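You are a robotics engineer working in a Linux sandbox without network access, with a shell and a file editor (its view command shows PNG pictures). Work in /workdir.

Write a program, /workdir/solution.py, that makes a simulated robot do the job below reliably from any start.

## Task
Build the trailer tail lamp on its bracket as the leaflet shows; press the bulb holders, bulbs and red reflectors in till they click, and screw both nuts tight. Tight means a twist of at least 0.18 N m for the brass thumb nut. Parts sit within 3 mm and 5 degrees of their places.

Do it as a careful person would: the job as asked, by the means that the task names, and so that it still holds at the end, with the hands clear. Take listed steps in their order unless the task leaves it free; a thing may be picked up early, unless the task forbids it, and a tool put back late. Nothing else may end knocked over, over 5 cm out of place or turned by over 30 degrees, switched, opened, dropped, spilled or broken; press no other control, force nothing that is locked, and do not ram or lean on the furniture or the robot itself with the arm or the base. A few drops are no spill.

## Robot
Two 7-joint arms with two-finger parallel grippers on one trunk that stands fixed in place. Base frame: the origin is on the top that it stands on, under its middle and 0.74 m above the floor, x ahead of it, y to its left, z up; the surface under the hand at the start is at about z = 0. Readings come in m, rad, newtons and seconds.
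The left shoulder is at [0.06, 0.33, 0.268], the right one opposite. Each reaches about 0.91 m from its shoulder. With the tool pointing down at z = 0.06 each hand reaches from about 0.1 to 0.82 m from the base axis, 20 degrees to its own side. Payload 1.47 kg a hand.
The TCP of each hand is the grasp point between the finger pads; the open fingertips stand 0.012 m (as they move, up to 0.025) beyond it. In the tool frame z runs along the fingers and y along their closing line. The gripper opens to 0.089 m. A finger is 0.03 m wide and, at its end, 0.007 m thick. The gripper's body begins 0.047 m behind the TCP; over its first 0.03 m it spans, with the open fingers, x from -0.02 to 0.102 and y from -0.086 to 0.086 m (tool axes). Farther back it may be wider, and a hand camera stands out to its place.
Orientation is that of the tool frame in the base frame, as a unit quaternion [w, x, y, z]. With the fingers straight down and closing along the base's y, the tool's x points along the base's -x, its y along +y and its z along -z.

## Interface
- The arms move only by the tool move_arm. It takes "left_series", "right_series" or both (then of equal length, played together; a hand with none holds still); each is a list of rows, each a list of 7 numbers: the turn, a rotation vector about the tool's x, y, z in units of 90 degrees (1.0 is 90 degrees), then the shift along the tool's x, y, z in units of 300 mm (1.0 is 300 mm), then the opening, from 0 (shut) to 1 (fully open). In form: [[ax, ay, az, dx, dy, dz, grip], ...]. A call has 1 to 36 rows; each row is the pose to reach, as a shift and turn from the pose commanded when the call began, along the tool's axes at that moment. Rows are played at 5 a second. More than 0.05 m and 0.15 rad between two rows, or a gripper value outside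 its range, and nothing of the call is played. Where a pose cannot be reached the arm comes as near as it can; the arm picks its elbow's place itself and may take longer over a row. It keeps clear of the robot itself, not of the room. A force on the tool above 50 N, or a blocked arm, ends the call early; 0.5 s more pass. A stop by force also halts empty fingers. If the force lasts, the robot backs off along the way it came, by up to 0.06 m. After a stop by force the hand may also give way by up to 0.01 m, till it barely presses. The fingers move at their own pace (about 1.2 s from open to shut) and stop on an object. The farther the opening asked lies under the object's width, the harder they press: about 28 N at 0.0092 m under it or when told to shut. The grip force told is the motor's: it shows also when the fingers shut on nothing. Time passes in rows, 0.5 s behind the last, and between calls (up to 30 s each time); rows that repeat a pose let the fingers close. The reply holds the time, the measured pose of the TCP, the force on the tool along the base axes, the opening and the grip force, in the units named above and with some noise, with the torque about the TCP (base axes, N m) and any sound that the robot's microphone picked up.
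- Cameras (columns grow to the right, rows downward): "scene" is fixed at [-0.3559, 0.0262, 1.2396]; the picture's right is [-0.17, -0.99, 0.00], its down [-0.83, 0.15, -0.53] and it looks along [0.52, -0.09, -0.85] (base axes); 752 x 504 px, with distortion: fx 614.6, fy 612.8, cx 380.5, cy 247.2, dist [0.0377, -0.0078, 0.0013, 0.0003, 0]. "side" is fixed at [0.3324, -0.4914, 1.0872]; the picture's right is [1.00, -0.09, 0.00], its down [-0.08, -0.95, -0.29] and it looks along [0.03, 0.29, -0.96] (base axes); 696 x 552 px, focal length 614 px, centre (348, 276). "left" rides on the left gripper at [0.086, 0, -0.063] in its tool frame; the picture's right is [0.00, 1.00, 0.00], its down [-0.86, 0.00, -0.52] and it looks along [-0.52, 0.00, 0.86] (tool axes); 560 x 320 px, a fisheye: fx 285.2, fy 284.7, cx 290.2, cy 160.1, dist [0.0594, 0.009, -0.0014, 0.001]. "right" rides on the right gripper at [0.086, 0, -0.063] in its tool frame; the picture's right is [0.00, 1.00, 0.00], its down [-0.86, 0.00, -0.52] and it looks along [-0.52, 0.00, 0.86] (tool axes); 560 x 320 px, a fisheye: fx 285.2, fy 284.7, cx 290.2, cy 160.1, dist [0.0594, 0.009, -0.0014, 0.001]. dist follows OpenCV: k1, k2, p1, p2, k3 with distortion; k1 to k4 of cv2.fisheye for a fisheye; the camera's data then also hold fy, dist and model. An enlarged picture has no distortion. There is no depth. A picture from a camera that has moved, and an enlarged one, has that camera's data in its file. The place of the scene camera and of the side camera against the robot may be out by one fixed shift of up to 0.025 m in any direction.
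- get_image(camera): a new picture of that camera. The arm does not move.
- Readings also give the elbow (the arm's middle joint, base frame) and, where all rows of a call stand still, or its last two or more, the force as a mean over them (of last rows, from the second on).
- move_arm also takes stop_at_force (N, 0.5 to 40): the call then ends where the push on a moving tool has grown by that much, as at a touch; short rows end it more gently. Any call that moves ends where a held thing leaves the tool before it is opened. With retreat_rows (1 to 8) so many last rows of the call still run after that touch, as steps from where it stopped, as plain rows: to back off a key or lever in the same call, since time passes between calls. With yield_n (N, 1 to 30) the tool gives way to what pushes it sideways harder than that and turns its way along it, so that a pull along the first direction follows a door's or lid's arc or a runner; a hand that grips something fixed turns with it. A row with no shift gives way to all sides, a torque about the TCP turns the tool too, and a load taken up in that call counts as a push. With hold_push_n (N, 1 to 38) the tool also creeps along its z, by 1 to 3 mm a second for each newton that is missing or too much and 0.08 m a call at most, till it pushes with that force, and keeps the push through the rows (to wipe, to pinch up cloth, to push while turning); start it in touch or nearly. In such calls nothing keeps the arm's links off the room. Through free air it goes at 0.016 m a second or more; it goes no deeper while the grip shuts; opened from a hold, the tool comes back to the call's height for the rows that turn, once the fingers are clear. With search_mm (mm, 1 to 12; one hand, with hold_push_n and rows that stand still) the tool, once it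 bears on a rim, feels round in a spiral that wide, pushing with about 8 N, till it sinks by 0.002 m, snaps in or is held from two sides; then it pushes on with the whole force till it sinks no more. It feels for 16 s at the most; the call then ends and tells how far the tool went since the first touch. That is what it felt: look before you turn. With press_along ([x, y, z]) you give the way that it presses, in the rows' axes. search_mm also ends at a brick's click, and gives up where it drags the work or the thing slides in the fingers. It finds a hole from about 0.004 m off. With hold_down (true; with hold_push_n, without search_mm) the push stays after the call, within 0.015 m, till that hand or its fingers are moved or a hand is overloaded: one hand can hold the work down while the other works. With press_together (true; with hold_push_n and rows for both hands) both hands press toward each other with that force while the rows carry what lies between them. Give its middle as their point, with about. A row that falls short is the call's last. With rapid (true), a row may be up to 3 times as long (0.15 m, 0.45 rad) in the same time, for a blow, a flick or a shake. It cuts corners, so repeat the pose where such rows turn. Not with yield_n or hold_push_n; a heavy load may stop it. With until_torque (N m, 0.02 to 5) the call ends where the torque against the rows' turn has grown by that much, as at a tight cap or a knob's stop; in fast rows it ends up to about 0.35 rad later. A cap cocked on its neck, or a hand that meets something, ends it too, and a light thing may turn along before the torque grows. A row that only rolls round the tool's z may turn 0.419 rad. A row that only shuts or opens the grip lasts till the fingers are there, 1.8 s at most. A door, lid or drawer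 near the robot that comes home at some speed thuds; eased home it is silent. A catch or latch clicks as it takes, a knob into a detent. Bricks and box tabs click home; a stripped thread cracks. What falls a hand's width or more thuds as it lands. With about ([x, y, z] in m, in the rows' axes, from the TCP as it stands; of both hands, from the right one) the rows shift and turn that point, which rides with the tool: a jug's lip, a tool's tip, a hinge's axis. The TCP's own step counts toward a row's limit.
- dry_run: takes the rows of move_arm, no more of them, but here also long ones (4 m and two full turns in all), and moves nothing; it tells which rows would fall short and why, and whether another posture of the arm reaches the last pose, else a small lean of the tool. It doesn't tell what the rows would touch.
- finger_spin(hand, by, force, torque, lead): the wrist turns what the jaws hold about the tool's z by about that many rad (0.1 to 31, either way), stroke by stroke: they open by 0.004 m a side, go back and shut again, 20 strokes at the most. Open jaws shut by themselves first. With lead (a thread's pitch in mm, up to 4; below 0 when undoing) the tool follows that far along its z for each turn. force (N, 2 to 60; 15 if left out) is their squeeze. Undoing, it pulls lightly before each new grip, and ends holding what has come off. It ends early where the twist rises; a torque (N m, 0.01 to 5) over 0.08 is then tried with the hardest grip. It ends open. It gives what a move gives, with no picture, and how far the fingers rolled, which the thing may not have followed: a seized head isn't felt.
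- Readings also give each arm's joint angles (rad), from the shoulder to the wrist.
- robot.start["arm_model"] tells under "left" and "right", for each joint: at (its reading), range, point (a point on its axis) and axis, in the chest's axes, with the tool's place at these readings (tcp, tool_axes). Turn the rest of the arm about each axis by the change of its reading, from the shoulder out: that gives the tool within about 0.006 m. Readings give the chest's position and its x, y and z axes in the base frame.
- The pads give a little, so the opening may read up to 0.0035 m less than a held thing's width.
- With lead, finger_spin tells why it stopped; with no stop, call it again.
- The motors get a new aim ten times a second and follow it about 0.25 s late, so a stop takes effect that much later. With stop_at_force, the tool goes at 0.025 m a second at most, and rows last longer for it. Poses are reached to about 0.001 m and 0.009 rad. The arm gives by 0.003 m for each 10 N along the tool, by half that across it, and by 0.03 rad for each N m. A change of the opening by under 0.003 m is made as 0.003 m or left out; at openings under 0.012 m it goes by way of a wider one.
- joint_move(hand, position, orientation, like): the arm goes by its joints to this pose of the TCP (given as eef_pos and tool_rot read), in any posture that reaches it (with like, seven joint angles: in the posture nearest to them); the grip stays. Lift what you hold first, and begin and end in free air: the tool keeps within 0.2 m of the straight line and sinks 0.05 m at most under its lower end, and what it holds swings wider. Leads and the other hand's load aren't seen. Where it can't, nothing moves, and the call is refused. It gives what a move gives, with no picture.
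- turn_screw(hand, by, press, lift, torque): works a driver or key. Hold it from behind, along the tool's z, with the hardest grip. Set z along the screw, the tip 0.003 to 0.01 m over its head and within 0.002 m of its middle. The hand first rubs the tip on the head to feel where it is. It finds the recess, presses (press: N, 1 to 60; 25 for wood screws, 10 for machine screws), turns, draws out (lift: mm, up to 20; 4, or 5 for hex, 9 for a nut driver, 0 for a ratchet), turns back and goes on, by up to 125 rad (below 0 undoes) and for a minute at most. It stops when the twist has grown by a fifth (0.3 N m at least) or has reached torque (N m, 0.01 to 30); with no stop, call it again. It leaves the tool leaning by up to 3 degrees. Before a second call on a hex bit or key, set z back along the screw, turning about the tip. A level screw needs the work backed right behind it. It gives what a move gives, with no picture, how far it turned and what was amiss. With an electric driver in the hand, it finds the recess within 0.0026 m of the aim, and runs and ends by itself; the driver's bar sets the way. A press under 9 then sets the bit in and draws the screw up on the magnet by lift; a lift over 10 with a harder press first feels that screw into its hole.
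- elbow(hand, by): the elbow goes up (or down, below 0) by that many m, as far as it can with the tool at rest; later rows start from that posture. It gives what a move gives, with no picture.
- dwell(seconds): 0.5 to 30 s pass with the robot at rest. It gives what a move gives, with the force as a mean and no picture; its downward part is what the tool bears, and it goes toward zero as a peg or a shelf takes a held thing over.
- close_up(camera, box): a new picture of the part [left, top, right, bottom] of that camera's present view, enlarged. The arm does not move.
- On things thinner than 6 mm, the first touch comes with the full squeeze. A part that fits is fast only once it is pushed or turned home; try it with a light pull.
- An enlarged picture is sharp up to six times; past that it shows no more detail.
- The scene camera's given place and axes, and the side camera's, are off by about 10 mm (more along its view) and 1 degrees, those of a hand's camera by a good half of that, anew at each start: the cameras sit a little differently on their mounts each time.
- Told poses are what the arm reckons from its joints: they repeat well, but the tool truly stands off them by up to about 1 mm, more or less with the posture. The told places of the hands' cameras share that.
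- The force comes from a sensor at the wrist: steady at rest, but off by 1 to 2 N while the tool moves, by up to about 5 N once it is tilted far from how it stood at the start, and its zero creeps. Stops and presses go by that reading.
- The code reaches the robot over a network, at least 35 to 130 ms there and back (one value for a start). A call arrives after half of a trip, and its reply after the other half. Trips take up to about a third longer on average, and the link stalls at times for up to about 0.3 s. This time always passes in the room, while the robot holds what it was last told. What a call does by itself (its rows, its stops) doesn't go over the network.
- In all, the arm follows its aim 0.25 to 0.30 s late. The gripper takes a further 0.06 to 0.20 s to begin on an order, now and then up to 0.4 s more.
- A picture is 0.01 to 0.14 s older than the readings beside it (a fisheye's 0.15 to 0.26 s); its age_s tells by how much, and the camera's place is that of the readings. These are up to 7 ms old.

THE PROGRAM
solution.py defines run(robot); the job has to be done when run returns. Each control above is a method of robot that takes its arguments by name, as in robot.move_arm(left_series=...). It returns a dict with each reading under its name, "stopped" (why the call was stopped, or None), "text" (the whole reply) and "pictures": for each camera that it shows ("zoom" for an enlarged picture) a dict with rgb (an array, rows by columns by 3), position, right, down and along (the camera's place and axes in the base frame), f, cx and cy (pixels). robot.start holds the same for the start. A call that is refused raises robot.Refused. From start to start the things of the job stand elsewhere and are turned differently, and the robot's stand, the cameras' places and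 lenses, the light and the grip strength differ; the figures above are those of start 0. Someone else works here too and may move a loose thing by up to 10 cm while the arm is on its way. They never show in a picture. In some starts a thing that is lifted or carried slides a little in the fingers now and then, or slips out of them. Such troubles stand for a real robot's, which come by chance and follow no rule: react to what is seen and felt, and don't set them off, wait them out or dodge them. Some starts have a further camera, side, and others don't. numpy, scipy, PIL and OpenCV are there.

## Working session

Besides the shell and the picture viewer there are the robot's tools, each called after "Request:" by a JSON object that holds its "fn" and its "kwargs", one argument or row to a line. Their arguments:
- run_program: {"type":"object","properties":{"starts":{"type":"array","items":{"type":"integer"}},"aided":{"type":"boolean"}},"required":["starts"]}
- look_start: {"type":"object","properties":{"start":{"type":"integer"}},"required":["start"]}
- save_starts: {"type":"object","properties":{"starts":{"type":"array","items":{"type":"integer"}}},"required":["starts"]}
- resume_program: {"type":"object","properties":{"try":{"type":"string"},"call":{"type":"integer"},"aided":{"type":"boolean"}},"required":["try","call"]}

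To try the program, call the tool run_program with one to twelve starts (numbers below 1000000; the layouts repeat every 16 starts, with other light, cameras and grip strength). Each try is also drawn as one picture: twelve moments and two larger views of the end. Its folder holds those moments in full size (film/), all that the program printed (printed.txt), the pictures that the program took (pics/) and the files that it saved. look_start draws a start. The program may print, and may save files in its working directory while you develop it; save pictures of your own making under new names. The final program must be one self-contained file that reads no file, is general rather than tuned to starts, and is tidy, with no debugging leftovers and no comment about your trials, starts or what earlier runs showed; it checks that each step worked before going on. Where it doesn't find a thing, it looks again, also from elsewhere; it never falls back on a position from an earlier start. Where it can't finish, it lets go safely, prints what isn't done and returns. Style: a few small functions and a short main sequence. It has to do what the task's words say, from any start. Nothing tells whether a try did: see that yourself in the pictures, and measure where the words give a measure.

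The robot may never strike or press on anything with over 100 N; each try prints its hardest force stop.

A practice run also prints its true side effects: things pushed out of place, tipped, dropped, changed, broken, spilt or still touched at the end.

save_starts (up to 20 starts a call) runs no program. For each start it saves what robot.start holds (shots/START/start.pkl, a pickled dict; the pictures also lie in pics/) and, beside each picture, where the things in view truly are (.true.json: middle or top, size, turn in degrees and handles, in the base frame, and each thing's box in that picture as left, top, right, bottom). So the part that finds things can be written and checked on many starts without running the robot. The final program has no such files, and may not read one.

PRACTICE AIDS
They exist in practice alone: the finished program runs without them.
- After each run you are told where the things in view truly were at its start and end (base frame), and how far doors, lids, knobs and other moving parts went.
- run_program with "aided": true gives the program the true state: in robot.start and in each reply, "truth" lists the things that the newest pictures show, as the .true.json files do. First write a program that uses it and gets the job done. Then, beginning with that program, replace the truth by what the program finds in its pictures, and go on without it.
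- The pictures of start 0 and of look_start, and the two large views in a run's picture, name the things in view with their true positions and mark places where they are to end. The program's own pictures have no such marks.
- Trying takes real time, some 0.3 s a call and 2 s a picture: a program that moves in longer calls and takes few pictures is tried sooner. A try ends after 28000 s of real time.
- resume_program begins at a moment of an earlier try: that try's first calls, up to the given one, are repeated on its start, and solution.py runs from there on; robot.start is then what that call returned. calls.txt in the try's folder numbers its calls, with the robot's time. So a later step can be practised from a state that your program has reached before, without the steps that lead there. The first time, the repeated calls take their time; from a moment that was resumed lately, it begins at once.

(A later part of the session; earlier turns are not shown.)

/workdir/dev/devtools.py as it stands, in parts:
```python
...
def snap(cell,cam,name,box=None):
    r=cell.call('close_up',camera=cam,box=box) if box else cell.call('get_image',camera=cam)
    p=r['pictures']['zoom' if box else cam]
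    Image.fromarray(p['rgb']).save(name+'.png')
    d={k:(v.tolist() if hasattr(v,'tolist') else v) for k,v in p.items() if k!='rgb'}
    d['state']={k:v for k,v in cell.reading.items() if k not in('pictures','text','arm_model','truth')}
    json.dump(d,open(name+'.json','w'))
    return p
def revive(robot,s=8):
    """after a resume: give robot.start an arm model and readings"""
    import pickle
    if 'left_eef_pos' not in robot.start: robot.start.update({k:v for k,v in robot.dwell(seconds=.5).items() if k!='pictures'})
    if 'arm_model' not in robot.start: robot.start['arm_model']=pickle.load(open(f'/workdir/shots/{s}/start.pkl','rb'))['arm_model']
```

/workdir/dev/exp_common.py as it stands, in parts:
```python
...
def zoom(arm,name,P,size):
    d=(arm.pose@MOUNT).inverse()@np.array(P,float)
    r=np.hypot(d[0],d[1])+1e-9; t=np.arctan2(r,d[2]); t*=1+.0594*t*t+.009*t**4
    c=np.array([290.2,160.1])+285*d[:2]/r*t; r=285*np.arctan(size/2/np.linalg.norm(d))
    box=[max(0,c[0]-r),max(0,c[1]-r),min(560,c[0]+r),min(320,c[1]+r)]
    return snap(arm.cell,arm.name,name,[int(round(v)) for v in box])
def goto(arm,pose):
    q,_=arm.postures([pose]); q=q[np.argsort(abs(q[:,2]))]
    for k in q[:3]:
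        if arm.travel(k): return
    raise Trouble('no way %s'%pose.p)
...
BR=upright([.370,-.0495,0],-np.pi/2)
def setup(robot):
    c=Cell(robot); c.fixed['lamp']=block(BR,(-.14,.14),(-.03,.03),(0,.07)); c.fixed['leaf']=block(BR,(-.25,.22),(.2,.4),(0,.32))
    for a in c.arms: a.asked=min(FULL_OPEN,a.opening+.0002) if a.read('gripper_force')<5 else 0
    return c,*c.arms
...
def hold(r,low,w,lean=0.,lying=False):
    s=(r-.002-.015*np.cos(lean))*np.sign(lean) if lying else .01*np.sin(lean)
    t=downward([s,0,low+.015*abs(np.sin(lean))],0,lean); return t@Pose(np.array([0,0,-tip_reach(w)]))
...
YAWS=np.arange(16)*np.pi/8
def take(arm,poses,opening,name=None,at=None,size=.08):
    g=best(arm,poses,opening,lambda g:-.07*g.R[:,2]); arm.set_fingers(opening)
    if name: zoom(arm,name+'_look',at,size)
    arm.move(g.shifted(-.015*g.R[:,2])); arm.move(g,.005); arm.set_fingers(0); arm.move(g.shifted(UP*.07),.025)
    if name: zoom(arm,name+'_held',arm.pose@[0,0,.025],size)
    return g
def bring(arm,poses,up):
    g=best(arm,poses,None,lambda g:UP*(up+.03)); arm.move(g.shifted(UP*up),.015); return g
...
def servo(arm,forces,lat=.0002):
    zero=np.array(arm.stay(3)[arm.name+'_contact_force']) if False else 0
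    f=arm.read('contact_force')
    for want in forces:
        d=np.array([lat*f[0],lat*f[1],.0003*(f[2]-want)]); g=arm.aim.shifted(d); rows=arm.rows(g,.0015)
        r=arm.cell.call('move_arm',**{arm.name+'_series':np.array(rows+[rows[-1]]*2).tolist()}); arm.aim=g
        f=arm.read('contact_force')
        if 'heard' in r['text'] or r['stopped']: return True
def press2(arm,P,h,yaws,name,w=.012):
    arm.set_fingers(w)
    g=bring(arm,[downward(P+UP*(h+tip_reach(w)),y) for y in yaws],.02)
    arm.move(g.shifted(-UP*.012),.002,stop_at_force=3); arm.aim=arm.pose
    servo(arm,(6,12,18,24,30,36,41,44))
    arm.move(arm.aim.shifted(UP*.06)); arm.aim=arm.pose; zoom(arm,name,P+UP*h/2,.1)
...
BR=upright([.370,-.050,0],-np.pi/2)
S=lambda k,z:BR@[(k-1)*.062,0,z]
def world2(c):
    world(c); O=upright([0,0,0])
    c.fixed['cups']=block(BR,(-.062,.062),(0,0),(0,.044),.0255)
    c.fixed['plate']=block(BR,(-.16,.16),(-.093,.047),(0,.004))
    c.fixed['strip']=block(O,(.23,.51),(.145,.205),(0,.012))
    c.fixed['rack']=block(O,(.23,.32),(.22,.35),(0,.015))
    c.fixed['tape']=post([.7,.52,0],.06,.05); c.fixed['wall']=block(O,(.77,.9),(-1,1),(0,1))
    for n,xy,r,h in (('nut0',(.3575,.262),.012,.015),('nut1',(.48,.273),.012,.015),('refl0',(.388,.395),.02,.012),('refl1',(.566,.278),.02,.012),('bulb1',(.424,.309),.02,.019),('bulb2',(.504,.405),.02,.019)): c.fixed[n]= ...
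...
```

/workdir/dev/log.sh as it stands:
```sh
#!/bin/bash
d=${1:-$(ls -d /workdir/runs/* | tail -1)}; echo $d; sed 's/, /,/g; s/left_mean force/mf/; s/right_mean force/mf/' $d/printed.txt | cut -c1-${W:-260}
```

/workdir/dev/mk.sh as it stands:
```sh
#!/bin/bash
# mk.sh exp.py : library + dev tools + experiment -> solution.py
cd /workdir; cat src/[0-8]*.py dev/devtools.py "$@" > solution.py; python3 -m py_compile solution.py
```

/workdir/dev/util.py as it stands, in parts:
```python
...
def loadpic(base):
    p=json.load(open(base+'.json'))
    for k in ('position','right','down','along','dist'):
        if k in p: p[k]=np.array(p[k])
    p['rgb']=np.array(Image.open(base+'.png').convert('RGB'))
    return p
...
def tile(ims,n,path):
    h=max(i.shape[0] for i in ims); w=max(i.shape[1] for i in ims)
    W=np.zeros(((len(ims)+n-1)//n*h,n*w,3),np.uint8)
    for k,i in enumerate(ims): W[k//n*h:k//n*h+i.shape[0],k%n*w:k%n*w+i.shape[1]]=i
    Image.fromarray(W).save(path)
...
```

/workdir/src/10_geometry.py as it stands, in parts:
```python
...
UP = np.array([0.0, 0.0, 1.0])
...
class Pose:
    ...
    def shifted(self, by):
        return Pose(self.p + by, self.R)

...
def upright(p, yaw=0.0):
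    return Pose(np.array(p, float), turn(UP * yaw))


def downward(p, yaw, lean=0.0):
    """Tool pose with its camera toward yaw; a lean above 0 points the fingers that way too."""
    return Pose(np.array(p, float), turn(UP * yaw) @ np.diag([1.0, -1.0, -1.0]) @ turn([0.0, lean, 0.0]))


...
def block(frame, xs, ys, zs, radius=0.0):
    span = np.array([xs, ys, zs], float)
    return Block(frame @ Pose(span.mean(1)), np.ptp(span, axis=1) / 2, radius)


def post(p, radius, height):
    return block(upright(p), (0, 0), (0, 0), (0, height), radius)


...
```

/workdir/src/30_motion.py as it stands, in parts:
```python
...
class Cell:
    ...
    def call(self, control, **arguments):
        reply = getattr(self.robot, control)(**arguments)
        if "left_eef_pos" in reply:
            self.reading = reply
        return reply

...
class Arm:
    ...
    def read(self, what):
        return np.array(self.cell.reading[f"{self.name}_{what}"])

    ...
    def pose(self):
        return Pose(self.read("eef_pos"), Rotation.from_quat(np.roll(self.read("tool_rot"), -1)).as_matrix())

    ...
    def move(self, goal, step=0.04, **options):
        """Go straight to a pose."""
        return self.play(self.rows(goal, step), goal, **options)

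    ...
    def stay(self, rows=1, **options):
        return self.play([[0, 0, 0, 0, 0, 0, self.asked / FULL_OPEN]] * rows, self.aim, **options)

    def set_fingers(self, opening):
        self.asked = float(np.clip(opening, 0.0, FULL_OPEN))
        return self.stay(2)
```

Request:
{"fn": "resume_program", "kwargs": {
  "try": "010_start8",
  "call": 208
}}

```text
start 8: the program ran to its end; ended at 526 s after 162 calls; force stops 1, the hardest at 50 N; side effects: none; picture: runs/011_start8/film.png
truly, at the start (base frame, m): blue lamp gasket middle [0.37, 0.175, 0.014], turned 0.0 degrees; black lamp cover middle [0.37, -0.275, 0.017], turned 0.0 degrees; chrome reflector cup middle [0.198, -0.104, 0.013], turned -145.0 degrees; orange lamp lens middle [0.375, -0.447, 0.019], turned 80.0 degrees; chrome reflector cup middle [0.541, -0.356, 0.013], turned -111.0 degrees; red lamp lens middle [0.182, -0.276, 0.019], turned 78.0 degrees; chrome reflector cup middle [0.251, -0.391, 0.013], turned 126.0 degrees; white lamp lens middle [0.527, -0.462, 0.019], turned -157.0 degrees; nylon washer middle [0.25, 0.31, 0.02], turned -90.0 degrees; nylon washer middle [0.25, 0.26, 0.02], turned -90.0 degrees; orange bulb holder middle [0.192, 0.269, 0.014], turned -166.0 degrees; orange lamp bulb middle [0.461, -0.002, 0.009], turned -107.0 degrees; red bulb holder middle [0.294, 0.372, 0.014], turned -73.0 degrees; red lamp bulb middle [0.424, 0.309, 0.009], turned -88.0 degrees; white bulb holder middle [0.691, 0.34, 0.014], turned -53.0 degrees; white lamp bulb middle [0.504, 0.405, 0.009], turned 167.0 degrees
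truly, at the end (base frame, m): blue lamp gasket middle [0.37, -0.05, 0.016], turned -90.0 degrees; black lamp cover middle [0.37, -0.275, 0.017], turned 0.0 degrees; chrome reflector cup middle [0.369, 0.012, 0.031], turned -100.0 degrees; orange lamp lens middle [0.375, -0.447, 0.019], turned 80.0 degrees; chrome reflector cup middle [0.37, -0.051, 0.031], turned -18.0 degrees; red lamp lens middle [0.182, -0.276, 0.019], turned 78.0 degrees; chrome reflector cup middle [0.37, -0.112, 0.031], turned -121.0 degrees; white lamp lens middle [0.527, -0.462, 0.019], turned -157.0 degrees; nylon washer middle [0.25, 0.31, 0.02], turned -90.0 degrees; nylon washer middle [0.25, 0.26, 0.02], turned -90.0 degrees; orange bulb holder middle [0.37, 0.012, 0.018], turned 171.0 degrees; orange lamp bulb middle [0.37, 0.012, 0.042], turned -45.0 degrees; red bulb holder middle [0.37, -0.051, 0.019], turned -72.0 degrees; red lamp bulb middle [0.37, -0.052, 0.042], turned 91.0 degrees; white bulb holder middle [0.37, -0.113, 0.018], turned -52.0 degrees; white lamp bulb middle [0.37, -0.113, 0.042], turned -90.0 degrees
001 0.082 [ True]
   try [ 0.37  -0.112  0.07 ] 1.57 [ 0.9592  0.4371  0.      1.9434 -0.0001  0.7611  2.53  ] 0.001 0.086 [ True]
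  [139] 494s joint l  p[0.4395, 0.2826, 0.2928] F[-0.2, -1.1, -0.4] w0.0188 g28.6 
  [140] 497s joint l  p[0.3691, -0.1121, 0.1248] F[0.1, -0.6, -0.4] w0.0188 g27.9 
  [142] 498s move_ l  p[0.37, -0.1123, 0.0955] F[0.1, -0.7, 0.1] w0.0188 g27.7 
  [143] 501s move_ l {'stop_at_force': 4} p[0.3701, -0.1131, 0.0827] F[0.2, -1.3, -0.3] w0.0188 g27.8 stopped in row 9 (left hand): FORCE
  rel [ 0.1    -1.1    12.7023]
  [144] 502s move_ l  p[0.3699, -0.1129, 0.0828] F[1.0, -3.4, 0.4] w0.0188 g27.7 left_mean force: [0.79, -3.0, 0.41]
  [145] 503s move_ l  p[0.3697, -0.113, 0.0801] F[0.2, -1.2, 0.2] w0.0188 g27.5 left_mean force: [0.34, -1.47, 0.41]
  [146] 505s move_ l  p[0.3698, -0.1132, 0.0766] F[0.1, -1.0, -0.4] w0.0188 g27.1 left_mean force: [0.1, -0.87, -0.3]
  [147] 507s move_ l  p[0.3704, -0.1137, 0.0748] F[-1.2, 1.0, 5.7] w0.0188 g27.2 left_mean force: [-1.4, 1.12, 5.67]
  [148] 508s move_ l  p[0.3703, -0.1147, 0.0746] F[-2.3, 1.5, 9.9] w0.0188 g28.1 left_mean force: [-2.29, 1.72, 9.94]
  [149] 509s move_ l  p[0.3703, -0.1146, 0.0747] F[-0.2, -0.8, 3.2] w0.0188 g28.0 
  [150] 510s move_ l  p[0.3698, -0.1135, 0.073] F[-0.2, -0.8, -0.1] w0.0284 g0.0 left_mean force: [-0.23, -0.66, 0.72]
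  [151] 511s move_ l  p[0.3695, -0.1134, 0.1334] F[-0.3, -0.8, -0.3] w0.0284 g0.1 
  [152] 513s move_ l  p[0.3699, -0.1137, 0.1327] F[-0.4, -0.6, -0.1] w0.0 g20.0 left_mean force: [-0.31, -0.61, -0.05]
   try [ 0.37   -0.112   0.0843] 0.0 [ 0.9593  0.4114  0.      1.9356 -0.0001  0.7947  0.9594] 0.016 0.087 [ True]
  [153] 516s joint l  p[0.37, -0.1117, 0.1342] F[0.1, -0.9, 0.1] w0.0 g19.8 
  [155] 517s move_ l  p[0.3697, -0.112, 0.1044] F[0.2, -0.5, 0.2] w0.0 g19.9 
  [156] 519s move_ l {'stop_at_force': 3} p[0.3701, -0.1125, 0.0891] F[0.1, -0.5, 0.5] w0.0 g21.1 stopped in row 10 (left hand): FORCE
  [157] 521s move_ l  p[0.3702, -0.1126, 0.089] F[-0.2, -0.4, 2.4] w0.0 g22.1 left_mean force: [-0.16, -0.22, 2.26]
  [158] 522s move_ l  p[0.3706, -0.1129, 0.0889] F[-0.9, 0.8, 7.2] w0.0 g22.0 left_mean force: [-0.81, 0.64, 7.05]
  [159] 524s move_ l  p[0.3714, -0.114, 0.0888] F[-1.1, 1.0, 10.8] w0.0 g21.6 left_mean force: [-1.14, 1.09, 10.94]
  [160] 525s move_ l  p[0.3714, -0.114, 0.0877] F[-1.7, 2.9, 17.0] w0.0 g22.4 left_mean force: [-1.65, 2.81, 17.01] | heard: snap
  [161] 526s move_ l  p[0.3694, -0.1111, 0.1373] F[-0.1, -0.8, 0.5] w0.0 g20.1
```

```bash
cd /workdir; W=170 dev/log.sh | grep -v 'joint l' | head -60
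```

```text
/workdir/runs/011_start8
   try [0.4081 0.4996 0.031 ] -1.96 [-0.7338  0.9327  0.      1.5092  0.4283  1.8388 -2.8504] 0.006 0.061 [ True]
  [5] 318s move_ l  p[0.4082,0.4996,0.051] F[-0.3,-1.1,-0.4] w0.0188 g28.1 
  [6] 320s move_ l  p[0.4081,0.4996,0.039] F[-0.3,-0.8,0.0] w0.0188 g27.7 
  [7] 322s move_ l {'stop_at_force': 2.5} p[0.4081,0.4998,0.0324] F[-0.4,-0.9,0.4] w0.0188 g28.0 stopped in row 10 (left hand): FORCE
  rel [-0.026   0.1821  1.3613]
  [8] 324s move_ l  p[0.4081,0.4998,0.0324] F[-0.3,-0.9,0.1] w0.0396 g0.1 mf: [-0.36,-0.89,0.27]
  [9] 325s move_ l  p[0.4189,0.5261,0.0431] F[-0.4,-0.8,0.0] w0.0396 g0.1 
  [10] 326s move_ l  p[0.4188,0.5249,0.1132] F[-0.2,-1.0,-0.2] w0.0396 g0.0 
   try [0.4   0.48  0.053] 0.39 [-0.415   0.0239  0.      2.603   0.      0.5148 -0.0223] 0.041 0.094 [ True]
  [15] 332s move_ l  p[0.3998,0.4799,0.1226] F[-0.6,-0.7,0.0] w0.0396 g0.1 mf: [-0.5,-0.72,0.0]
  [17] 333s move_ l  p[0.3995,0.4793,0.0675] F[-0.1,-0.8,0.2] w0.0396 g0.1 
  [18] 335s move_ l  p[0.4001,0.4797,0.0536] F[-0.1,-0.6,0.0] w0.0396 g0.1 
  [19] 336s move_ l  p[0.4001,0.4797,0.0536] F[-0.1,-0.8,0.2] w0.0184 g28.1 mf: [-0.15,-0.78,0.04]
  [20] 338s move_ l  p[0.3995,0.4796,0.1231] F[0.1,-0.6,-0.6] w0.0184 g27.9 
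   try [0.37  0.012 0.07 ] -1.57 [ 0.7985  0.1768  0.      2.3326 -0.      0.6322 -0.7723] 0.001 0.093 [ True]
  [25] 344s move_ l  p[0.3698,0.012,0.0949] F[-0.3,-0.7,-0.3] w0.0184 g27.6 
  [26] 346s move_ l {'stop_at_force': 4} p[0.37,0.0121,0.0834] F[-0.4,-0.7,-0.2] w0.0184 g27.4 stopped in row 8 (left hand): FORCE
  rel [ 0.      0.1    13.4023]
  [27] 347s move_ l  p[0.3699,0.012,0.0834] F[-1.3,0.0,2.4] w0.0184 g27.3 mf: [-1.33,-0.09,2.27]
  [28] 348s move_ l  p[0.3699,0.0121,0.0808] F[-0.2,-0.4,0.0] w0.0184 g28.5 mf: [-0.46,-0.42,0.37]
  [29] 350s move_ l  p[0.3697,0.0121,0.0773] F[0.0,-0.7,0.0] w0.0184 g27.9 mf: [0.0,-0.68,0.01]
  [30] 352s move_ l  p[0.3698,0.0118,0.0749] F[-1.5,0.5,4.3] w0.0184 g27.6 mf: [-1.6,0.79,4.46]
  [31] 354s move_ l  p[0.37,0.0117,0.0747] F[-3.6,3.2,11.2] w0.0184 g28.1 mf: [-3.71,3.24,11.1]
  [32] 354s move_ l  p[0.3698,0.0116,0.0748] F[0.0,1.2,2.7] w0.0184 g28.1 
  [33] 356s move_ l  p[0.3696,0.0116,0.0733] F[-0.6,-0.7,0.2] w0.0284 g0.0 mf: [-0.47,-0.34,0.64]
  [34] 357s move_ l  p[0.369,0.0117,0.1335] F[0.1,-0.5,-0.2] w0.0284 g0.1 
  [35] 358s move_ l  p[0.3693,0.0114,0.1338] F[0.0,-0.4,-0.2] w0.0 g22.5 mf: [0.0,-0.45,-0.27]
   try [0.37   0.012  0.0843] 0.0 [ 0.7984  0.1442  0.      2.3242 -0.      0.6732  0.7984] 0.016 0.093 [ True]
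  [38] 362s move_ l  p[0.3708,0.0118,0.1046] F[-0.2,-0.7,0.0] w0.0 g23.0 
  [39] 365s move_ l {'stop_at_force': 3} p[0.3706,0.0117,0.0887] F[-0.5,-0.3,0.7] w0.0 g22.5 stopped in row 10 (left hand): FORCE
  [40] 366s move_ l  p[0.3706,0.0117,0.0885] F[-0.7,-0.2,2.9] w0.0 g22.1 mf: [-0.57,-0.14,2.29]
  [41] 368s move_ l  p[0.3713,0.0109,0.0885] F[-0.7,0.0,8.2] w0.0 g21.8 mf: [-0.8,0.16,8.21]
  [42] 369s move_ l  p[0.3711,0.0106,0.0884] F[-1.1,0.9,13.3] w0.0 g22.1 mf: [-1.05,0.95,13.31]
  [43] 371s move_ l  p[0.3719,0.0094,0.088] F[-1.9,1.1,18.3] w0.0 g22.8 mf: [-2.13,1.36,18.5]
  [44] 372s move_ l  p[0.3714,0.0102,0.0874] F[-5.0,4.3,25.8] w0.0 g21.8 mf: [-4.88,4.25,25.46] | heard: snap
  [45] 373s move_ l  p[0.3693,0.0122,0.1349] F[-0.3,-0.6,-0.3] w0.0 g22.4 
   try [0.4245 0.2952 0.0309] -1.54 [ 0.3973  0.2838  0.      2.3854 -0.7647  0.9533 -0.5315] 0.001 0.09 [ True]
  [49] 378s move_ l  p[0.4266,0.2511,0.0861] F[-0.2,-0.5,-0.3] w0.04 g0.0 mf: [-0.21,-0.51,-0.06]
  [51] 379s move_ l  p[0.4246,0.2857,0.0428] F[-0.2,-0.8,-0.3] w0.04 g0.0 
  [52] 380s move_ l  p[0.4245,0.295,0.0314] F[-0.1,-0.9,0.2] w0.04 g0.1 
  [53] 382s move_ l  p[0.4246,0.295,0.0313] F[0.0,-0.8,0.2] w0.0188 g27.9 mf: [-0.04,-0.77,0.17]
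  [54] 383s move_ l  p[0.4242,0.295,0.1016] F[-0.1,-0.1,-0.2] w0.0188 g28.1 
   try [0.4802 0.4918 0.0353] 0.39 [-0.3423  0.5997  0.      2.7614  0.0438 -1.1192  0.0123] 0.037 0.079 [ True]
  [60] 390s move_ l  p[0.4805,0.4918,0.0557] F[-0.8,-0.6,0.0] w0.0188 g28.0 
  [61] 392s move_ l  p[0.4803,0.4916,0.0437] F[-0.6,-0.7,0.0] w0.0188 g28.3 
  [62] 394s move_ l {'stop_at_force': 2.5} p[0.4806,0.492,0.0353] F[-1.1,-0.3,0.3] w0.0188 g28.4 stopped in row 12 (left hand): FORCE
  rel [0.3761 0.1915 0.0113]
  [63] 396s move_ l  p[0.4807,0.4921,0.0353] F[-0.8,-0.2,0.0] w0.0396 g0.1 mf: [-0.75,-0.19,0.03]
  [64] 397s move_ l  p[0.4586,0.4827,0.0539] F[-1.0,-0.1,-0.5] w0.0396 g0.1 
  [65] 398s move_ l  p[0.4586,0.4827,0.1243] F[-0.6,-0.5,-0.2] w0.0396 g0.1 
   try [0.5   0.5   0.053] 0.39 [-0.3683  0.2895  0.      2.2337 -0.      0.6184  0.0244] 0.047 0.09 [ True]
  [70] 403s move_ l  p[0.5005,0.4998,0.1229] F[-0.3,-0.7,-0.2] w0.0396 g0.1 mf: [-0.22,-0.65,-0.18]
  [72] 404s move_ l  p[0.5004,0.4997,0.0684] F[-0.3,-0.5,0.0] w0.0396 g0.0 
  [73] 405s move_ l  p[0.5005,0.4996,0.0533] F[-0.4,-0.4,0.0] w0.0396 g0.0 
  [74] 407s move_ l  p[0.5005,0.4996,0.0533] F[-0.5,-0.5,-0.1] w0.0188 g27.9 mf: [-0.45,-0.51,0.14]
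  [75] 409s move_ l  p[0.4998,0.5003,0.1224] F[-0.1,-0.3,-0.5] w0.0188 g27.3 
   try [ 0.37 -0.05  0.07] -1.57 [ 0.8868  0.3016  0.      2.1524 -0.      0.6876 -0.684 ] 0.001 0.09 [ True]
  [81] 416s move_ l  p[0.3697,-0.0501,0.0956] F[0.0,-0.9,-0.2] w0.0188 g27.8 
  [82] 419s move_ l {'stop_at_force': 4} p[0.37,-0.0507,0.0759] F[-0.2,-0.9,0.4] w0.0188 g27.8 stopped in row 12 (left hand): FORCE
```

```bash
cd /workdir; cat > dev/e7.py <<'EOF'
def drop_in(arm,g,up,name,force=8):
    arm.move(g.shifted(-UP*.008),.002,stop_at_force=4); print('  rel',(arm.pose.p-g.p)*1000)
    if arm.pose.p[2]-g.p[2]>.003: arm.stay(3,hold_push_n=force,search_mm=4); print('  rel',(arm.pose.p-g.p)*1000)
def run(robot):
    revive(robot); c,L,R=setup(robot); world2(c); del c.fixed['bulb1'],c.fixed['bulb2']
    goto(L,downward([.1,.65,.3],1.5))
    for k,xy in enumerate(([.375,-.447],[.182,-.276],[.527,-.462])):
        H=hold(.022,.012,.044,[0,-.5,0][k]); del c.fixed[f'lens{k}']
        take(R,[upright([*xy,0],y)@H for y in YAWS],.07,f'lens{k}',[*xy,.02],.1)
        g=bring(R,[upright(S(k,.044),y)@H for y in (np.pi/2,-np.pi/2)],.03)
        if k==2: R.move(R.aim.shifted(np.array([.002,0,0]))); g=g.shifted(np.array([.002,0,0]))
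        drop_in(R,g,.03,'')
        R.set_fingers(.06); R.move(g.shifted(UP*.08)); zoom(R,f'lens{k}_done',S(k,.05),.1)
        c.fixed[f'l{k}']=post(S(k,0),.022,.082) if 0 else c.fixed['cups']
    del c.fixed['cover']; H=hold(.03,.012,.06)
    take(R,[upright([.37,-.275,0],y)@H for y in (0,np.pi)],.08,'cover',[.37,-.275,.02],.3)
    R.move(R.aim.shifted(UP*.05))
    g=bring(R,[upright(S(1,.018),y)@H for y in (np.pi/2,-np.pi/2)],.075); snap(c,'right','cover_hover',[0,0,560,320])
    R.move(g.shifted(UP*.04),.004,stop_at_force=4); drop_in(R,g,0,'')
    R.set_fingers(.08); R.move(g.shifted(UP*.1)); zoom(R,'cover_done',S(1,.05),.3)
    goto(R,downward([.1,-.65,.3],-1.5))
    c.fixed['cups']=block(BR,(-.14,.14),(-.03,.03),(0,.05)); c.fixed['lenses']=block(BR,(-.062,.062),(0,0),(0,.082),.022)
    del c.fixed[-1],c.fixed[1]
    for k,xy in enumerate(([.25,.26],[.25,.31])):
        H=hold(.011,-.001,.022); T=BR@[(2*k-1)*.12,0,.052]
        take(L,[upright([*xy,.018],y)@H for y in (0,np.pi)],.036,f'washer{k}',[*xy,.02],.06)
        g=bring(L,[upright(T,y)@H for y in (np.pi/2,-np.pi/2)],.026)
        drop_in(L,g,0,'')
        L.set_fingers(.034); L.move(g.shifted(UP*.08)); zoom(L,f'washer{k}_done',T,.07)
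    for k,xy in enumerate(([.388,.395],[.566,.278])):
        del c.fixed[f'refl{k}']; H=hold(.02,.003,.04); T=BR@[(2*k-1)*.12,-.066,.004]
        take(L,[upright([*xy,0],y)@H for y in YAWS],.062,f'refl{k}',[*xy,.006],.08)
        g=bring(L,[upright(T,y)@H for y in (0,np.pi)],.016)
        L.move(g,.002,stop_at_force=4); print('  rel',(L.pose.p-g.p)*1000); L.aim=L.pose
        if not servo(L,(4,8,12,15,15)):
            L.move(L.aim.shifted(UP*.004)); L.set_fingers(.052); L.move(L.aim.shifted(UP*.06)); L.aim=L.pose
            press2(L,T,.012,[0,np.pi],f'refl{k}_done',.016)
        else:
            L.set_fingers(.052); L.move(L.aim.shifted(UP*.07)); L.aim=L.pose; zoom(L,f'refl{k}_done',T,.1)
    for k,xy in enumerate(([.3575,.262],[.48,.273])):
        del c.fixed[f'nut{k}']; H=hold(.012,.004,.023); T=BR@[(2*k-1)*.12,0,.070]
        take(L,[upright([*xy,0],y)@H for y in YAWS],.046,f'nut{k}',[*xy,.008],.06)
        g=bring(L,[upright(T,y)@H for y in (np.pi/2,-np.pi/2)],.008)
        L.move(g.shifted(-UP*.02),.001,stop_at_force=3); print('  rel',(L.pose.p-g.p)*1000)
        if k: L.stay(3,hold_push_n=6,search_mm=3); print('  rel',(L.pose.p-g.p)*1000)
        zoom(L,f'nut{k}_on',T,.07)
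        for i in range(6):
            r=c.call('finger_spin',hand='left',by=[6.28,12.56][i>0],lead=[1.25,2][k],torque=.25); L.aim=L.pose; L.asked=L.opening
            print('  rel',(L.pose.p-g.p)*1000,r['left_wrist_torque'],r['left_joint angles']); zoom(L,f'nut{k}_{i}',T,.07)
            if 'twist' in r['text'] and 'rose' in r['text']: break
        L.move(L.pose.shifted(UP*.08)); zoom(L,f'nut{k}_done',T,.07)
EOF
dev/mk.sh dev/exp_common.py dev/e7.py; tail -2 runs/011_start8/calls.txt
```

```text
368 526.4 s move_arm
369 526.4 s close_up
```

Request:
{"fn": "resume_program", "kwargs": {
  "try": "011_start8",
  "call": 369
}}

```text
start 8: the program crashed; ended at 636 s after 80 calls; force stops 0; side effects: none; picture: runs/012_start8/film.png
truly, at the start (base frame, m): blue lamp gasket middle [0.37, 0.175, 0.014], turned 0.0 degrees; black lamp cover middle [0.37, -0.275, 0.017], turned 0.0 degrees; chrome reflector cup middle [0.198, -0.104, 0.013], turned -145.0 degrees; orange lamp lens middle [0.375, -0.447, 0.019], turned 80.0 degrees; chrome reflector cup middle [0.541, -0.356, 0.013], turned -111.0 degrees; red lamp lens middle [0.182, -0.276, 0.019], turned 78.0 degrees; chrome reflector cup middle [0.251, -0.391, 0.013], turned 126.0 degrees; white lamp lens middle [0.527, -0.462, 0.019], turned -157.0 degrees; nylon washer middle [0.25, 0.31, 0.02], turned -90.0 degrees; nylon washer middle [0.25, 0.26, 0.02], turned -90.0 degrees; orange bulb holder middle [0.192, 0.269, 0.014], turned -166.0 degrees; orange lamp bulb middle [0.461, -0.002, 0.009], turned -107.0 degrees; red bulb holder middle [0.294, 0.372, 0.014], turned -73.0 degrees; red lamp bulb middle [0.424, 0.309, 0.009], turned -88.0 degrees; white bulb holder middle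 [0.691, 0.34, 0.014], turned -53.0 degrees; white lamp bulb middle [0.504, 0.405, 0.009], turned 167.0 degrees
truly, at the end (base frame, m): blue lamp gasket middle [0.37, -0.05, 0.016], turned -90.0 degrees; black lamp cover middle [0.369, -0.05, 0.035], turned 90.0 degrees; chrome reflector cup middle [0.369, 0.012, 0.031], turned -100.0 degrees; orange lamp lens middle [0.37, 0.013, 0.057], turned -168.0 degrees; chrome reflector cup middle [0.37, -0.051, 0.031], turned -18.0 degrees; red lamp lens middle [0.37, -0.05, 0.057], turned 145.0 degrees; chrome reflector cup middle [0.371, -0.112, 0.031], turned -121.0 degrees; white lamp lens middle [0.371, -0.112, 0.057], turned -45.0 degrees; nylon washer middle [0.25, 0.31, 0.02], turned -90.0 degrees; nylon washer middle [0.25, 0.26, 0.02], turned -90.0 degrees; orange bulb holder middle [0.37, 0.012, 0.018], turned 171.0 degrees; orange lamp bulb middle [0.37, 0.012, 0.042], turned -45.0 degrees; red bulb holder middle [0.37, -0.051, 0.019], turned -72.0 degrees; red lamp bulb middle [0.37, -0.052, 0.042], turned 91.0 degrees; white bulb holder middle [0.37, -0.112, 0.018], turned -52.0 degrees; white lamp bulb middle [0.37, -0.113, 0.042], turned -88.0 degrees
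026] F[-0.1, 1.0, 0.2] w0.0596 g0.0 
  [61] 608s move_ r  p[0.37, -0.2753, 0.1026] F[-0.1, 0.8, 0.1] w0.0796 g0.1 right_mean force: [-0.13, 0.92, 0.15]
  [63] 609s move_ r  p[0.3697, -0.2753, 0.0479] F[-0.1, 0.9, 0.1] w0.0796 g0.0 
  [64] 610s move_ r  p[0.3701, -0.2752, 0.0328] F[0.1, 1.0, 0.3] w0.0796 g0.1 
  [65] 612s move_ r  p[0.3701, -0.2752, 0.0329] F[-0.7, 0.3, 2.4] w0.06 g27.4 right_mean force: [0.04, 1.03, 0.55]
  [66] 614s move_ r  p[0.369, -0.2752, 0.1031] F[0.1, 0.5, -1.1] w0.06 g27.6 
  [68] 615s move_ r  p[0.3695, -0.2748, 0.153] F[0.2, 0.9, -0.8] w0.06 g27.5 
   try [ 0.37   -0.05    0.0508] 1.57 [ 0.7345  0.1542  0.      2.4388  0.      0.5485 -0.8364] 0.004 0.093 [ True]
  [69] 617s joint r  p[0.3697, -0.0497, 0.1561] F[0.1, 0.5, -1.0] w0.06 g27.3 
  [71] 618s move_ r  p[0.37, -0.0498, 0.126] F[0.1, 0.5, -1.0] w0.06 g27.3 
  [73] 621s move_ r {'stop_at_force': 4} p[0.37, -0.0498, 0.0914] F[0.1, 0.8, -0.7] w0.06 g27.2 
  [74] 626s move_ r {'stop_at_force': 4} p[0.3698, -0.0501, 0.0506] F[-0.5, 0.6, 1.0] w0.06 g27.1 stopped in row 23 (right hand): FORCE
  rel [-0.2    -0.1    -0.2331]
  [75] 628s move_ r  p[0.3698, -0.05, 0.0506] F[-0.1, 1.1, 0.1] w0.0804 g0.0 right_mean force: [-0.18, 0.87, 0.11]
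  [76] 629s move_ r  p[0.3697, -0.0504, 0.1515] F[-0.4, 0.8, -0.1] w0.0804 g0.0 
  [78] 632s joint r  p[0.4549, -0.3261, 0.2051] F[-0.2, 0.8, 0.3] w0.0804 g0.0 
  [79] 634s joint r  p[0.3326, -0.568, 0.2554] F[0.2, 0.7, 0.1] w0.0804 g0.0 
  [80] 636s joint r  p[0.1005, -0.6489, 0.3001] F[-0.1, 0.8, 0.1] w0.0804 g0.1 
Traceback (most recent call last):
  File "solution.py", line 515, in run
    take(L,[upright([*xy,.018],y)@H for y in (0,np.pi)],.036,f'washer{k}',[*xy,.02],.06)
    ~~~~^^^^^^^^^^^^^^^^^^^^^^^^^^^^^^^^^^^^^^^^^^^^^^^^^^^^^^^^^^^^^^^^^^^^^^^^^^^^^^^^
  File "solution.py", line 438, in take
    g=best(arm,poses,opening,lambda g:-.07*g.R[:,2]); arm.set_fingers(opening)
  File "solution.py", line 482, in best
    q,k=arm.postures(poses,swivels); t,r=arm.clearance(q,arm.carried(opening))
                                         ~~~~~~~~~~~~~^^^^^^^^^^^^^^^^^^^^^^^^
  File "solution.py", line 273, in clearance
    big = balls[0, :, 3] > 0.01
          ~~~~~^^^^^^^^^
IndexError: index 0 is out of bounds for axis 0 with size 0
```

```bash
cd /workdir; W=400 dev/log.sh | grep -v 'joint [lr]\|try ' | grep 'stop\|rel\|heard\|finge\|REF\|Err\|Trou\|g2[0-9].* mf' | sed 's/mf: \[[^]]*\]//; s/ g[0-9.]* / /' | head -120
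```

```text
  [12] 543s move_ r  p[0.3748,-0.4474,0.0356] F[-0.2,1.0,0.2] w0.0428 
  [19] 555s move_ r {'stop_at_force': 4} p[0.3705,0.0122,0.0737] F[0.1,0.8,0.8] w0.0428 stopped in row 19 (right hand): FORCE
  rel [ 0.5     0.2    -5.7416]
  [29] 565s move_ r  p[0.1881,-0.2737,0.0403] F[-0.5,1.0,0.4] w0.0436 
  [35] 576s move_ r {'stop_at_force': 4} p[0.3703,-0.043,0.0781] F[-0.3,1.0,0.9] w0.0436 stopped in row 20 (right hand): FORCE
  rel [ 0.3     0.5558 -5.6633]
  [47] 590s move_ r  p[0.5267,-0.4617,0.0355] F[-0.1,0.7,0.2] w0.0423 
  [55] 601s move_ r {'stop_at_force': 4} p[0.3721,-0.1116,0.0736] F[0.0,0.9,0.5] w0.0423 stopped in row 19 (right hand): FORCE
  rel [ 0.1     0.4    -5.8416]
  [65] 612s move_ r  p[0.3701,-0.2752,0.0329] F[-0.7,0.3,2.4] w0.06 
  [73] 621s move_ r {'stop_at_force': 4} p[0.37,-0.0498,0.0914] F[0.1,0.8,-0.7] w0.06 
  [74] 626s move_ r {'stop_at_force': 4} p[0.3698,-0.0501,0.0506] F[-0.5,0.6,1.0] w0.06 stopped in row 23 (right hand): FORCE
  rel [-0.2    -0.1    -0.2331]
    g=best(arm,poses,opening,lambda g:-.07*g.R[:,2]); arm.set_fingers(opening)
IndexError: index 0 is out of bounds for axis 0 with size 0
```

```bash
cd /workdir; python3 - <<'EOF'
s=open('dev/e7.py').read()
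a=s.index("    goto(L,downward([.1,.65,.3],1.5))"); b=s.index("    c.fixed['cups']=block(BR,(-.14,.14)")
s=s[:a]+"    for n in ('cover','lens0','lens1','lens2'): del c.fixed[n]\n"+s[b:]
s=s.replace("H=hold(.011,-.001,.022); T","H=hold(.011,[-.005,-.0015][k],.022,[-.3,-.0][k]); T")
s=s.replace("take(L,[upright([*xy,.018],y)@H for y in (0,np.pi)],.036","A=L\n        if k: goto(L,downward([.1,.65,.3],1.5)); A=R\n        take(A,[upright([*xy,.018],y)@H for y in YAWS],.036")
s=s.replace("""        g=bring(L,[upright(T,y)@H for y in (np.pi/2,-np.pi/2)],.026)
        drop_in(L,g,0,'')
        L.set_fingers(.034); L.move(g.shifted(UP*.08)); zoom(L,f'washer{k}_done',T,.07)
""","""        g=bring(A,[upright(T+UP*.004*(1-k),y)@H for y in (np.pi/2,-np.pi/2)],.026)
        drop_in(A,g,0,'')
        A.set_fingers(.034); A.move(g.shifted(UP*.08)); zoom(A,f'washer{k}_done',T,.07)
    goto(R,downward([.1,-.65,.3],-1.5))
""")
open('dev/e7.py','w').write(s)
EOF
dev/mk.sh dev/exp_common.py dev/e7.py; tail -1 runs/012_start8/calls.txt; cd dev;  python3 -c "
from util import *
d='/workdir/runs/012_start8/'
ims=[loadpic(d+n)['rgb'] for n in ['lens0_held','lens1_held','lens1_look','lens2_done','cover_look','cover_held','cover_hover','cover_done']]
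ims=[cv2.resize(i,(400,400),interpolation=cv2.INTER_AREA) for i in ims]
tile(ims,4,'/tmp/a.png')
"
```

```text
449 635.7 s joint_move
```

View /tmp/a.png

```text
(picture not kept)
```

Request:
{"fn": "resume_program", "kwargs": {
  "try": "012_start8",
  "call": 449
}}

```text
start 8: the program ran to its end; ended at 1190 s after 170 calls; force stops 0; side effects: none; picture: runs/013_start8/film.png
truly, at the start (base frame, m): blue lamp gasket middle [0.37, 0.175, 0.014], turned 0.0 degrees; black lamp cover middle [0.37, -0.275, 0.017], turned 0.0 degrees; chrome reflector cup middle [0.198, -0.104, 0.013], turned -145.0 degrees; orange lamp lens middle [0.375, -0.447, 0.019], turned 80.0 degrees; chrome reflector cup middle [0.541, -0.356, 0.013], turned -111.0 degrees; red lamp lens middle [0.182, -0.276, 0.019], turned 78.0 degrees; chrome reflector cup middle [0.251, -0.391, 0.013], turned 126.0 degrees; white lamp lens middle [0.527, -0.462, 0.019], turned -157.0 degrees; nylon washer middle [0.25, 0.31, 0.02], turned -90.0 degrees; nylon washer middle [0.25, 0.26, 0.02], turned -90.0 degrees; orange bulb holder middle [0.192, 0.269, 0.014], turned -166.0 degrees; orange lamp bulb middle [0.461, -0.002, 0.009], turned -107.0 degrees; red bulb holder middle [0.294, 0.372, 0.014], turned -73.0 degrees; red lamp bulb middle [0.424, 0.309, 0.009], turned -88.0 degrees; white bulb holder middle [0.691, 0.34, 0.014], turned -53.0 degrees; white lamp bulb middle [0.504, 0.405, 0.009], turned 167.0 degrees
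truly, at the end (base frame, m): blue lamp gasket middle [0.37, -0.05, 0.016], turned -90.0 degrees; black lamp cover middle [0.369, -0.05, 0.035], turned 90.0 degrees; chrome reflector cup middle [0.369, 0.012, 0.031], turned -100.0 degrees; orange lamp lens middle [0.37, 0.013, 0.057], turned -168.0 degrees; chrome reflector cup middle [0.37, -0.051, 0.031], turned -18.0 degrees; red lamp lens middle [0.37, -0.05, 0.057], turned 145.0 degrees; chrome reflector cup middle [0.371, -0.112, 0.031], turned -121.0 degrees; white lamp lens middle [0.371, -0.112, 0.057], turned -45.0 degrees; nylon washer middle [0.37, -0.17, 0.053], turned -68.0 degrees; nylon washer middle [0.37, 0.069, 0.053], turned -157.0 degrees; orange bulb holder middle [0.37, 0.012, 0.018], turned 171.0 degrees; orange lamp bulb middle [0.37, 0.012, 0.042], turned -45.0 degrees; red bulb holder middle [0.37, -0.051, 0.019], turned -72.0 degrees; red lamp bulb middle [0.37, -0.052, 0.042], turned 91.0 degrees; white bulb holder middle [0.37, -0.112, 0.018], turned -52.0 degrees; white lamp bulb middle [0.37, -0.113, 0.042], turned -88.0 degrees
0464 g0.1 
  [151] 1000s move_ l  p[0.4795, 0.2727, 0.0284] F[-0.5, -0.7, -0.5] w0.0256 g27.6 left_mean force: [-0.65, -0.78, -0.39]
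  [152] 1002s move_ l  p[0.4791, 0.2728, 0.0989] F[0.0, -1.0, -1.0] w0.0256 g28.2 
   try [ 0.37   -0.17    0.0989] -1.57 [ 1.016   0.5325  0.      1.6963 -0.0001  0.9128 -0.5547] 0.023 0.082 [ True]
  [154] 1003s joint l  p[0.391, 0.2482, 0.1487] F[0.1, -0.9, -1.4] w0.0256 g28.3 
  [155] 1005s joint l  p[0.3691, -0.1713, 0.1368] F[-0.6, -1.1, -1.2] w0.0256 g27.9 
  [157] 1006s move_ l  p[0.3697, -0.1706, 0.1068] F[-0.4, -0.7, -0.6] w0.0256 g28.0 
  [158] 1009s move_ l {'stop_at_force': 3} p[0.3695, -0.1709, 0.0988] F[0.0, -1.0, -0.3] w0.0256 g27.6 stopped in row 12 (left hand): FORCE
  rel [-0.5    -0.9    -0.1432]
  [159] 1016s move_ l {'hold_push_n': 6, 'search_mm': 3} p[0.3701, -0.1676, 0.0903] F[-1.4, -2.0, 0.3] w0.0256 g27.4 left_mean force: [-1.3, -0.6, 4.05] | the left tool went since the first touch: [0.0002, 0.0035, -0.0082] | stopped in row 3 (left hand): it sank and bears again, or is held from two sides; the commanded pose is now the measured one
  rel [ 0.1     2.4    -8.6432]
  [161] 1045s finge l {'by': 6.28, 'lead': 2, 'torque': 0.25} p[0.3702, -0.1703, 0.0894] F[-0.2, -0.9, -0.7] w0.0388 g0.0 left_mean force: [-0.41, -0.85, -0.63] | fingers rolled: 6.283 | strokes: 4
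  rel [ 0.2    -0.3    -9.5432] [0.14, -0.03, 0.0] [0.838, 0.557, 0.202, 1.702, -0.108, 0.894, -0.501]
  [163] 1098s finge l {'by': 12.56, 'lead': 2, 'torque': 0.25} p[0.37, -0.1704, 0.0872] F[-0.3, -1.1, -0.2] w0.0384 g0.2 left_mean force: [-0.26, -1.12, -0.19] | fingers rolled: 12.566 | strokes: 6
  rel [  0.      -0.4    -11.7432] [0.17, -0.06, 0.0] [0.709, 0.579, 0.358, 1.703, -0.223, 0.897, -0.431]
  [165] 1152s finge l {'by': 12.56, 'lead': 2, 'torque': 0.25} p[0.3702, -0.1698, 0.0856] F[-0.4, -0.9, -0.6] w0.0384 g0.0 left_mean force: [-0.35, -0.95, -0.58] | fingers rolled: 12.566 | strokes: 6
  rel [  0.2      0.2    -13.3432] [0.14, -0.06, 0.0] [0.672, 0.59, 0.401, 1.703, -0.258, 0.901, -0.415]
  [167] 1189s finge l {'by': 12.56, 'lead': 2, 'torque': 0.25} p[0.3703, -0.1695, 0.0848] F[-0.4, -1.1, -0.8] w0.0384 g0.0 left_mean force: [-0.23, -1.11, -0.74] | fingers rolled: 6.196 | strokes: 5 | stopped: the twist at the wrist rose to the torque asked for
  rel [  0.3      0.5    -14.1432] [0.17, -0.06, 0.0] [0.607, 0.604, 0.476, 1.71, -0.311, 0.899, -0.731]
  [169] 1190s move_ l  p[0.3695, -0.1688, 0.1647] F[-0.1, -1.0, -1.1] w0.0384 g0.0
```

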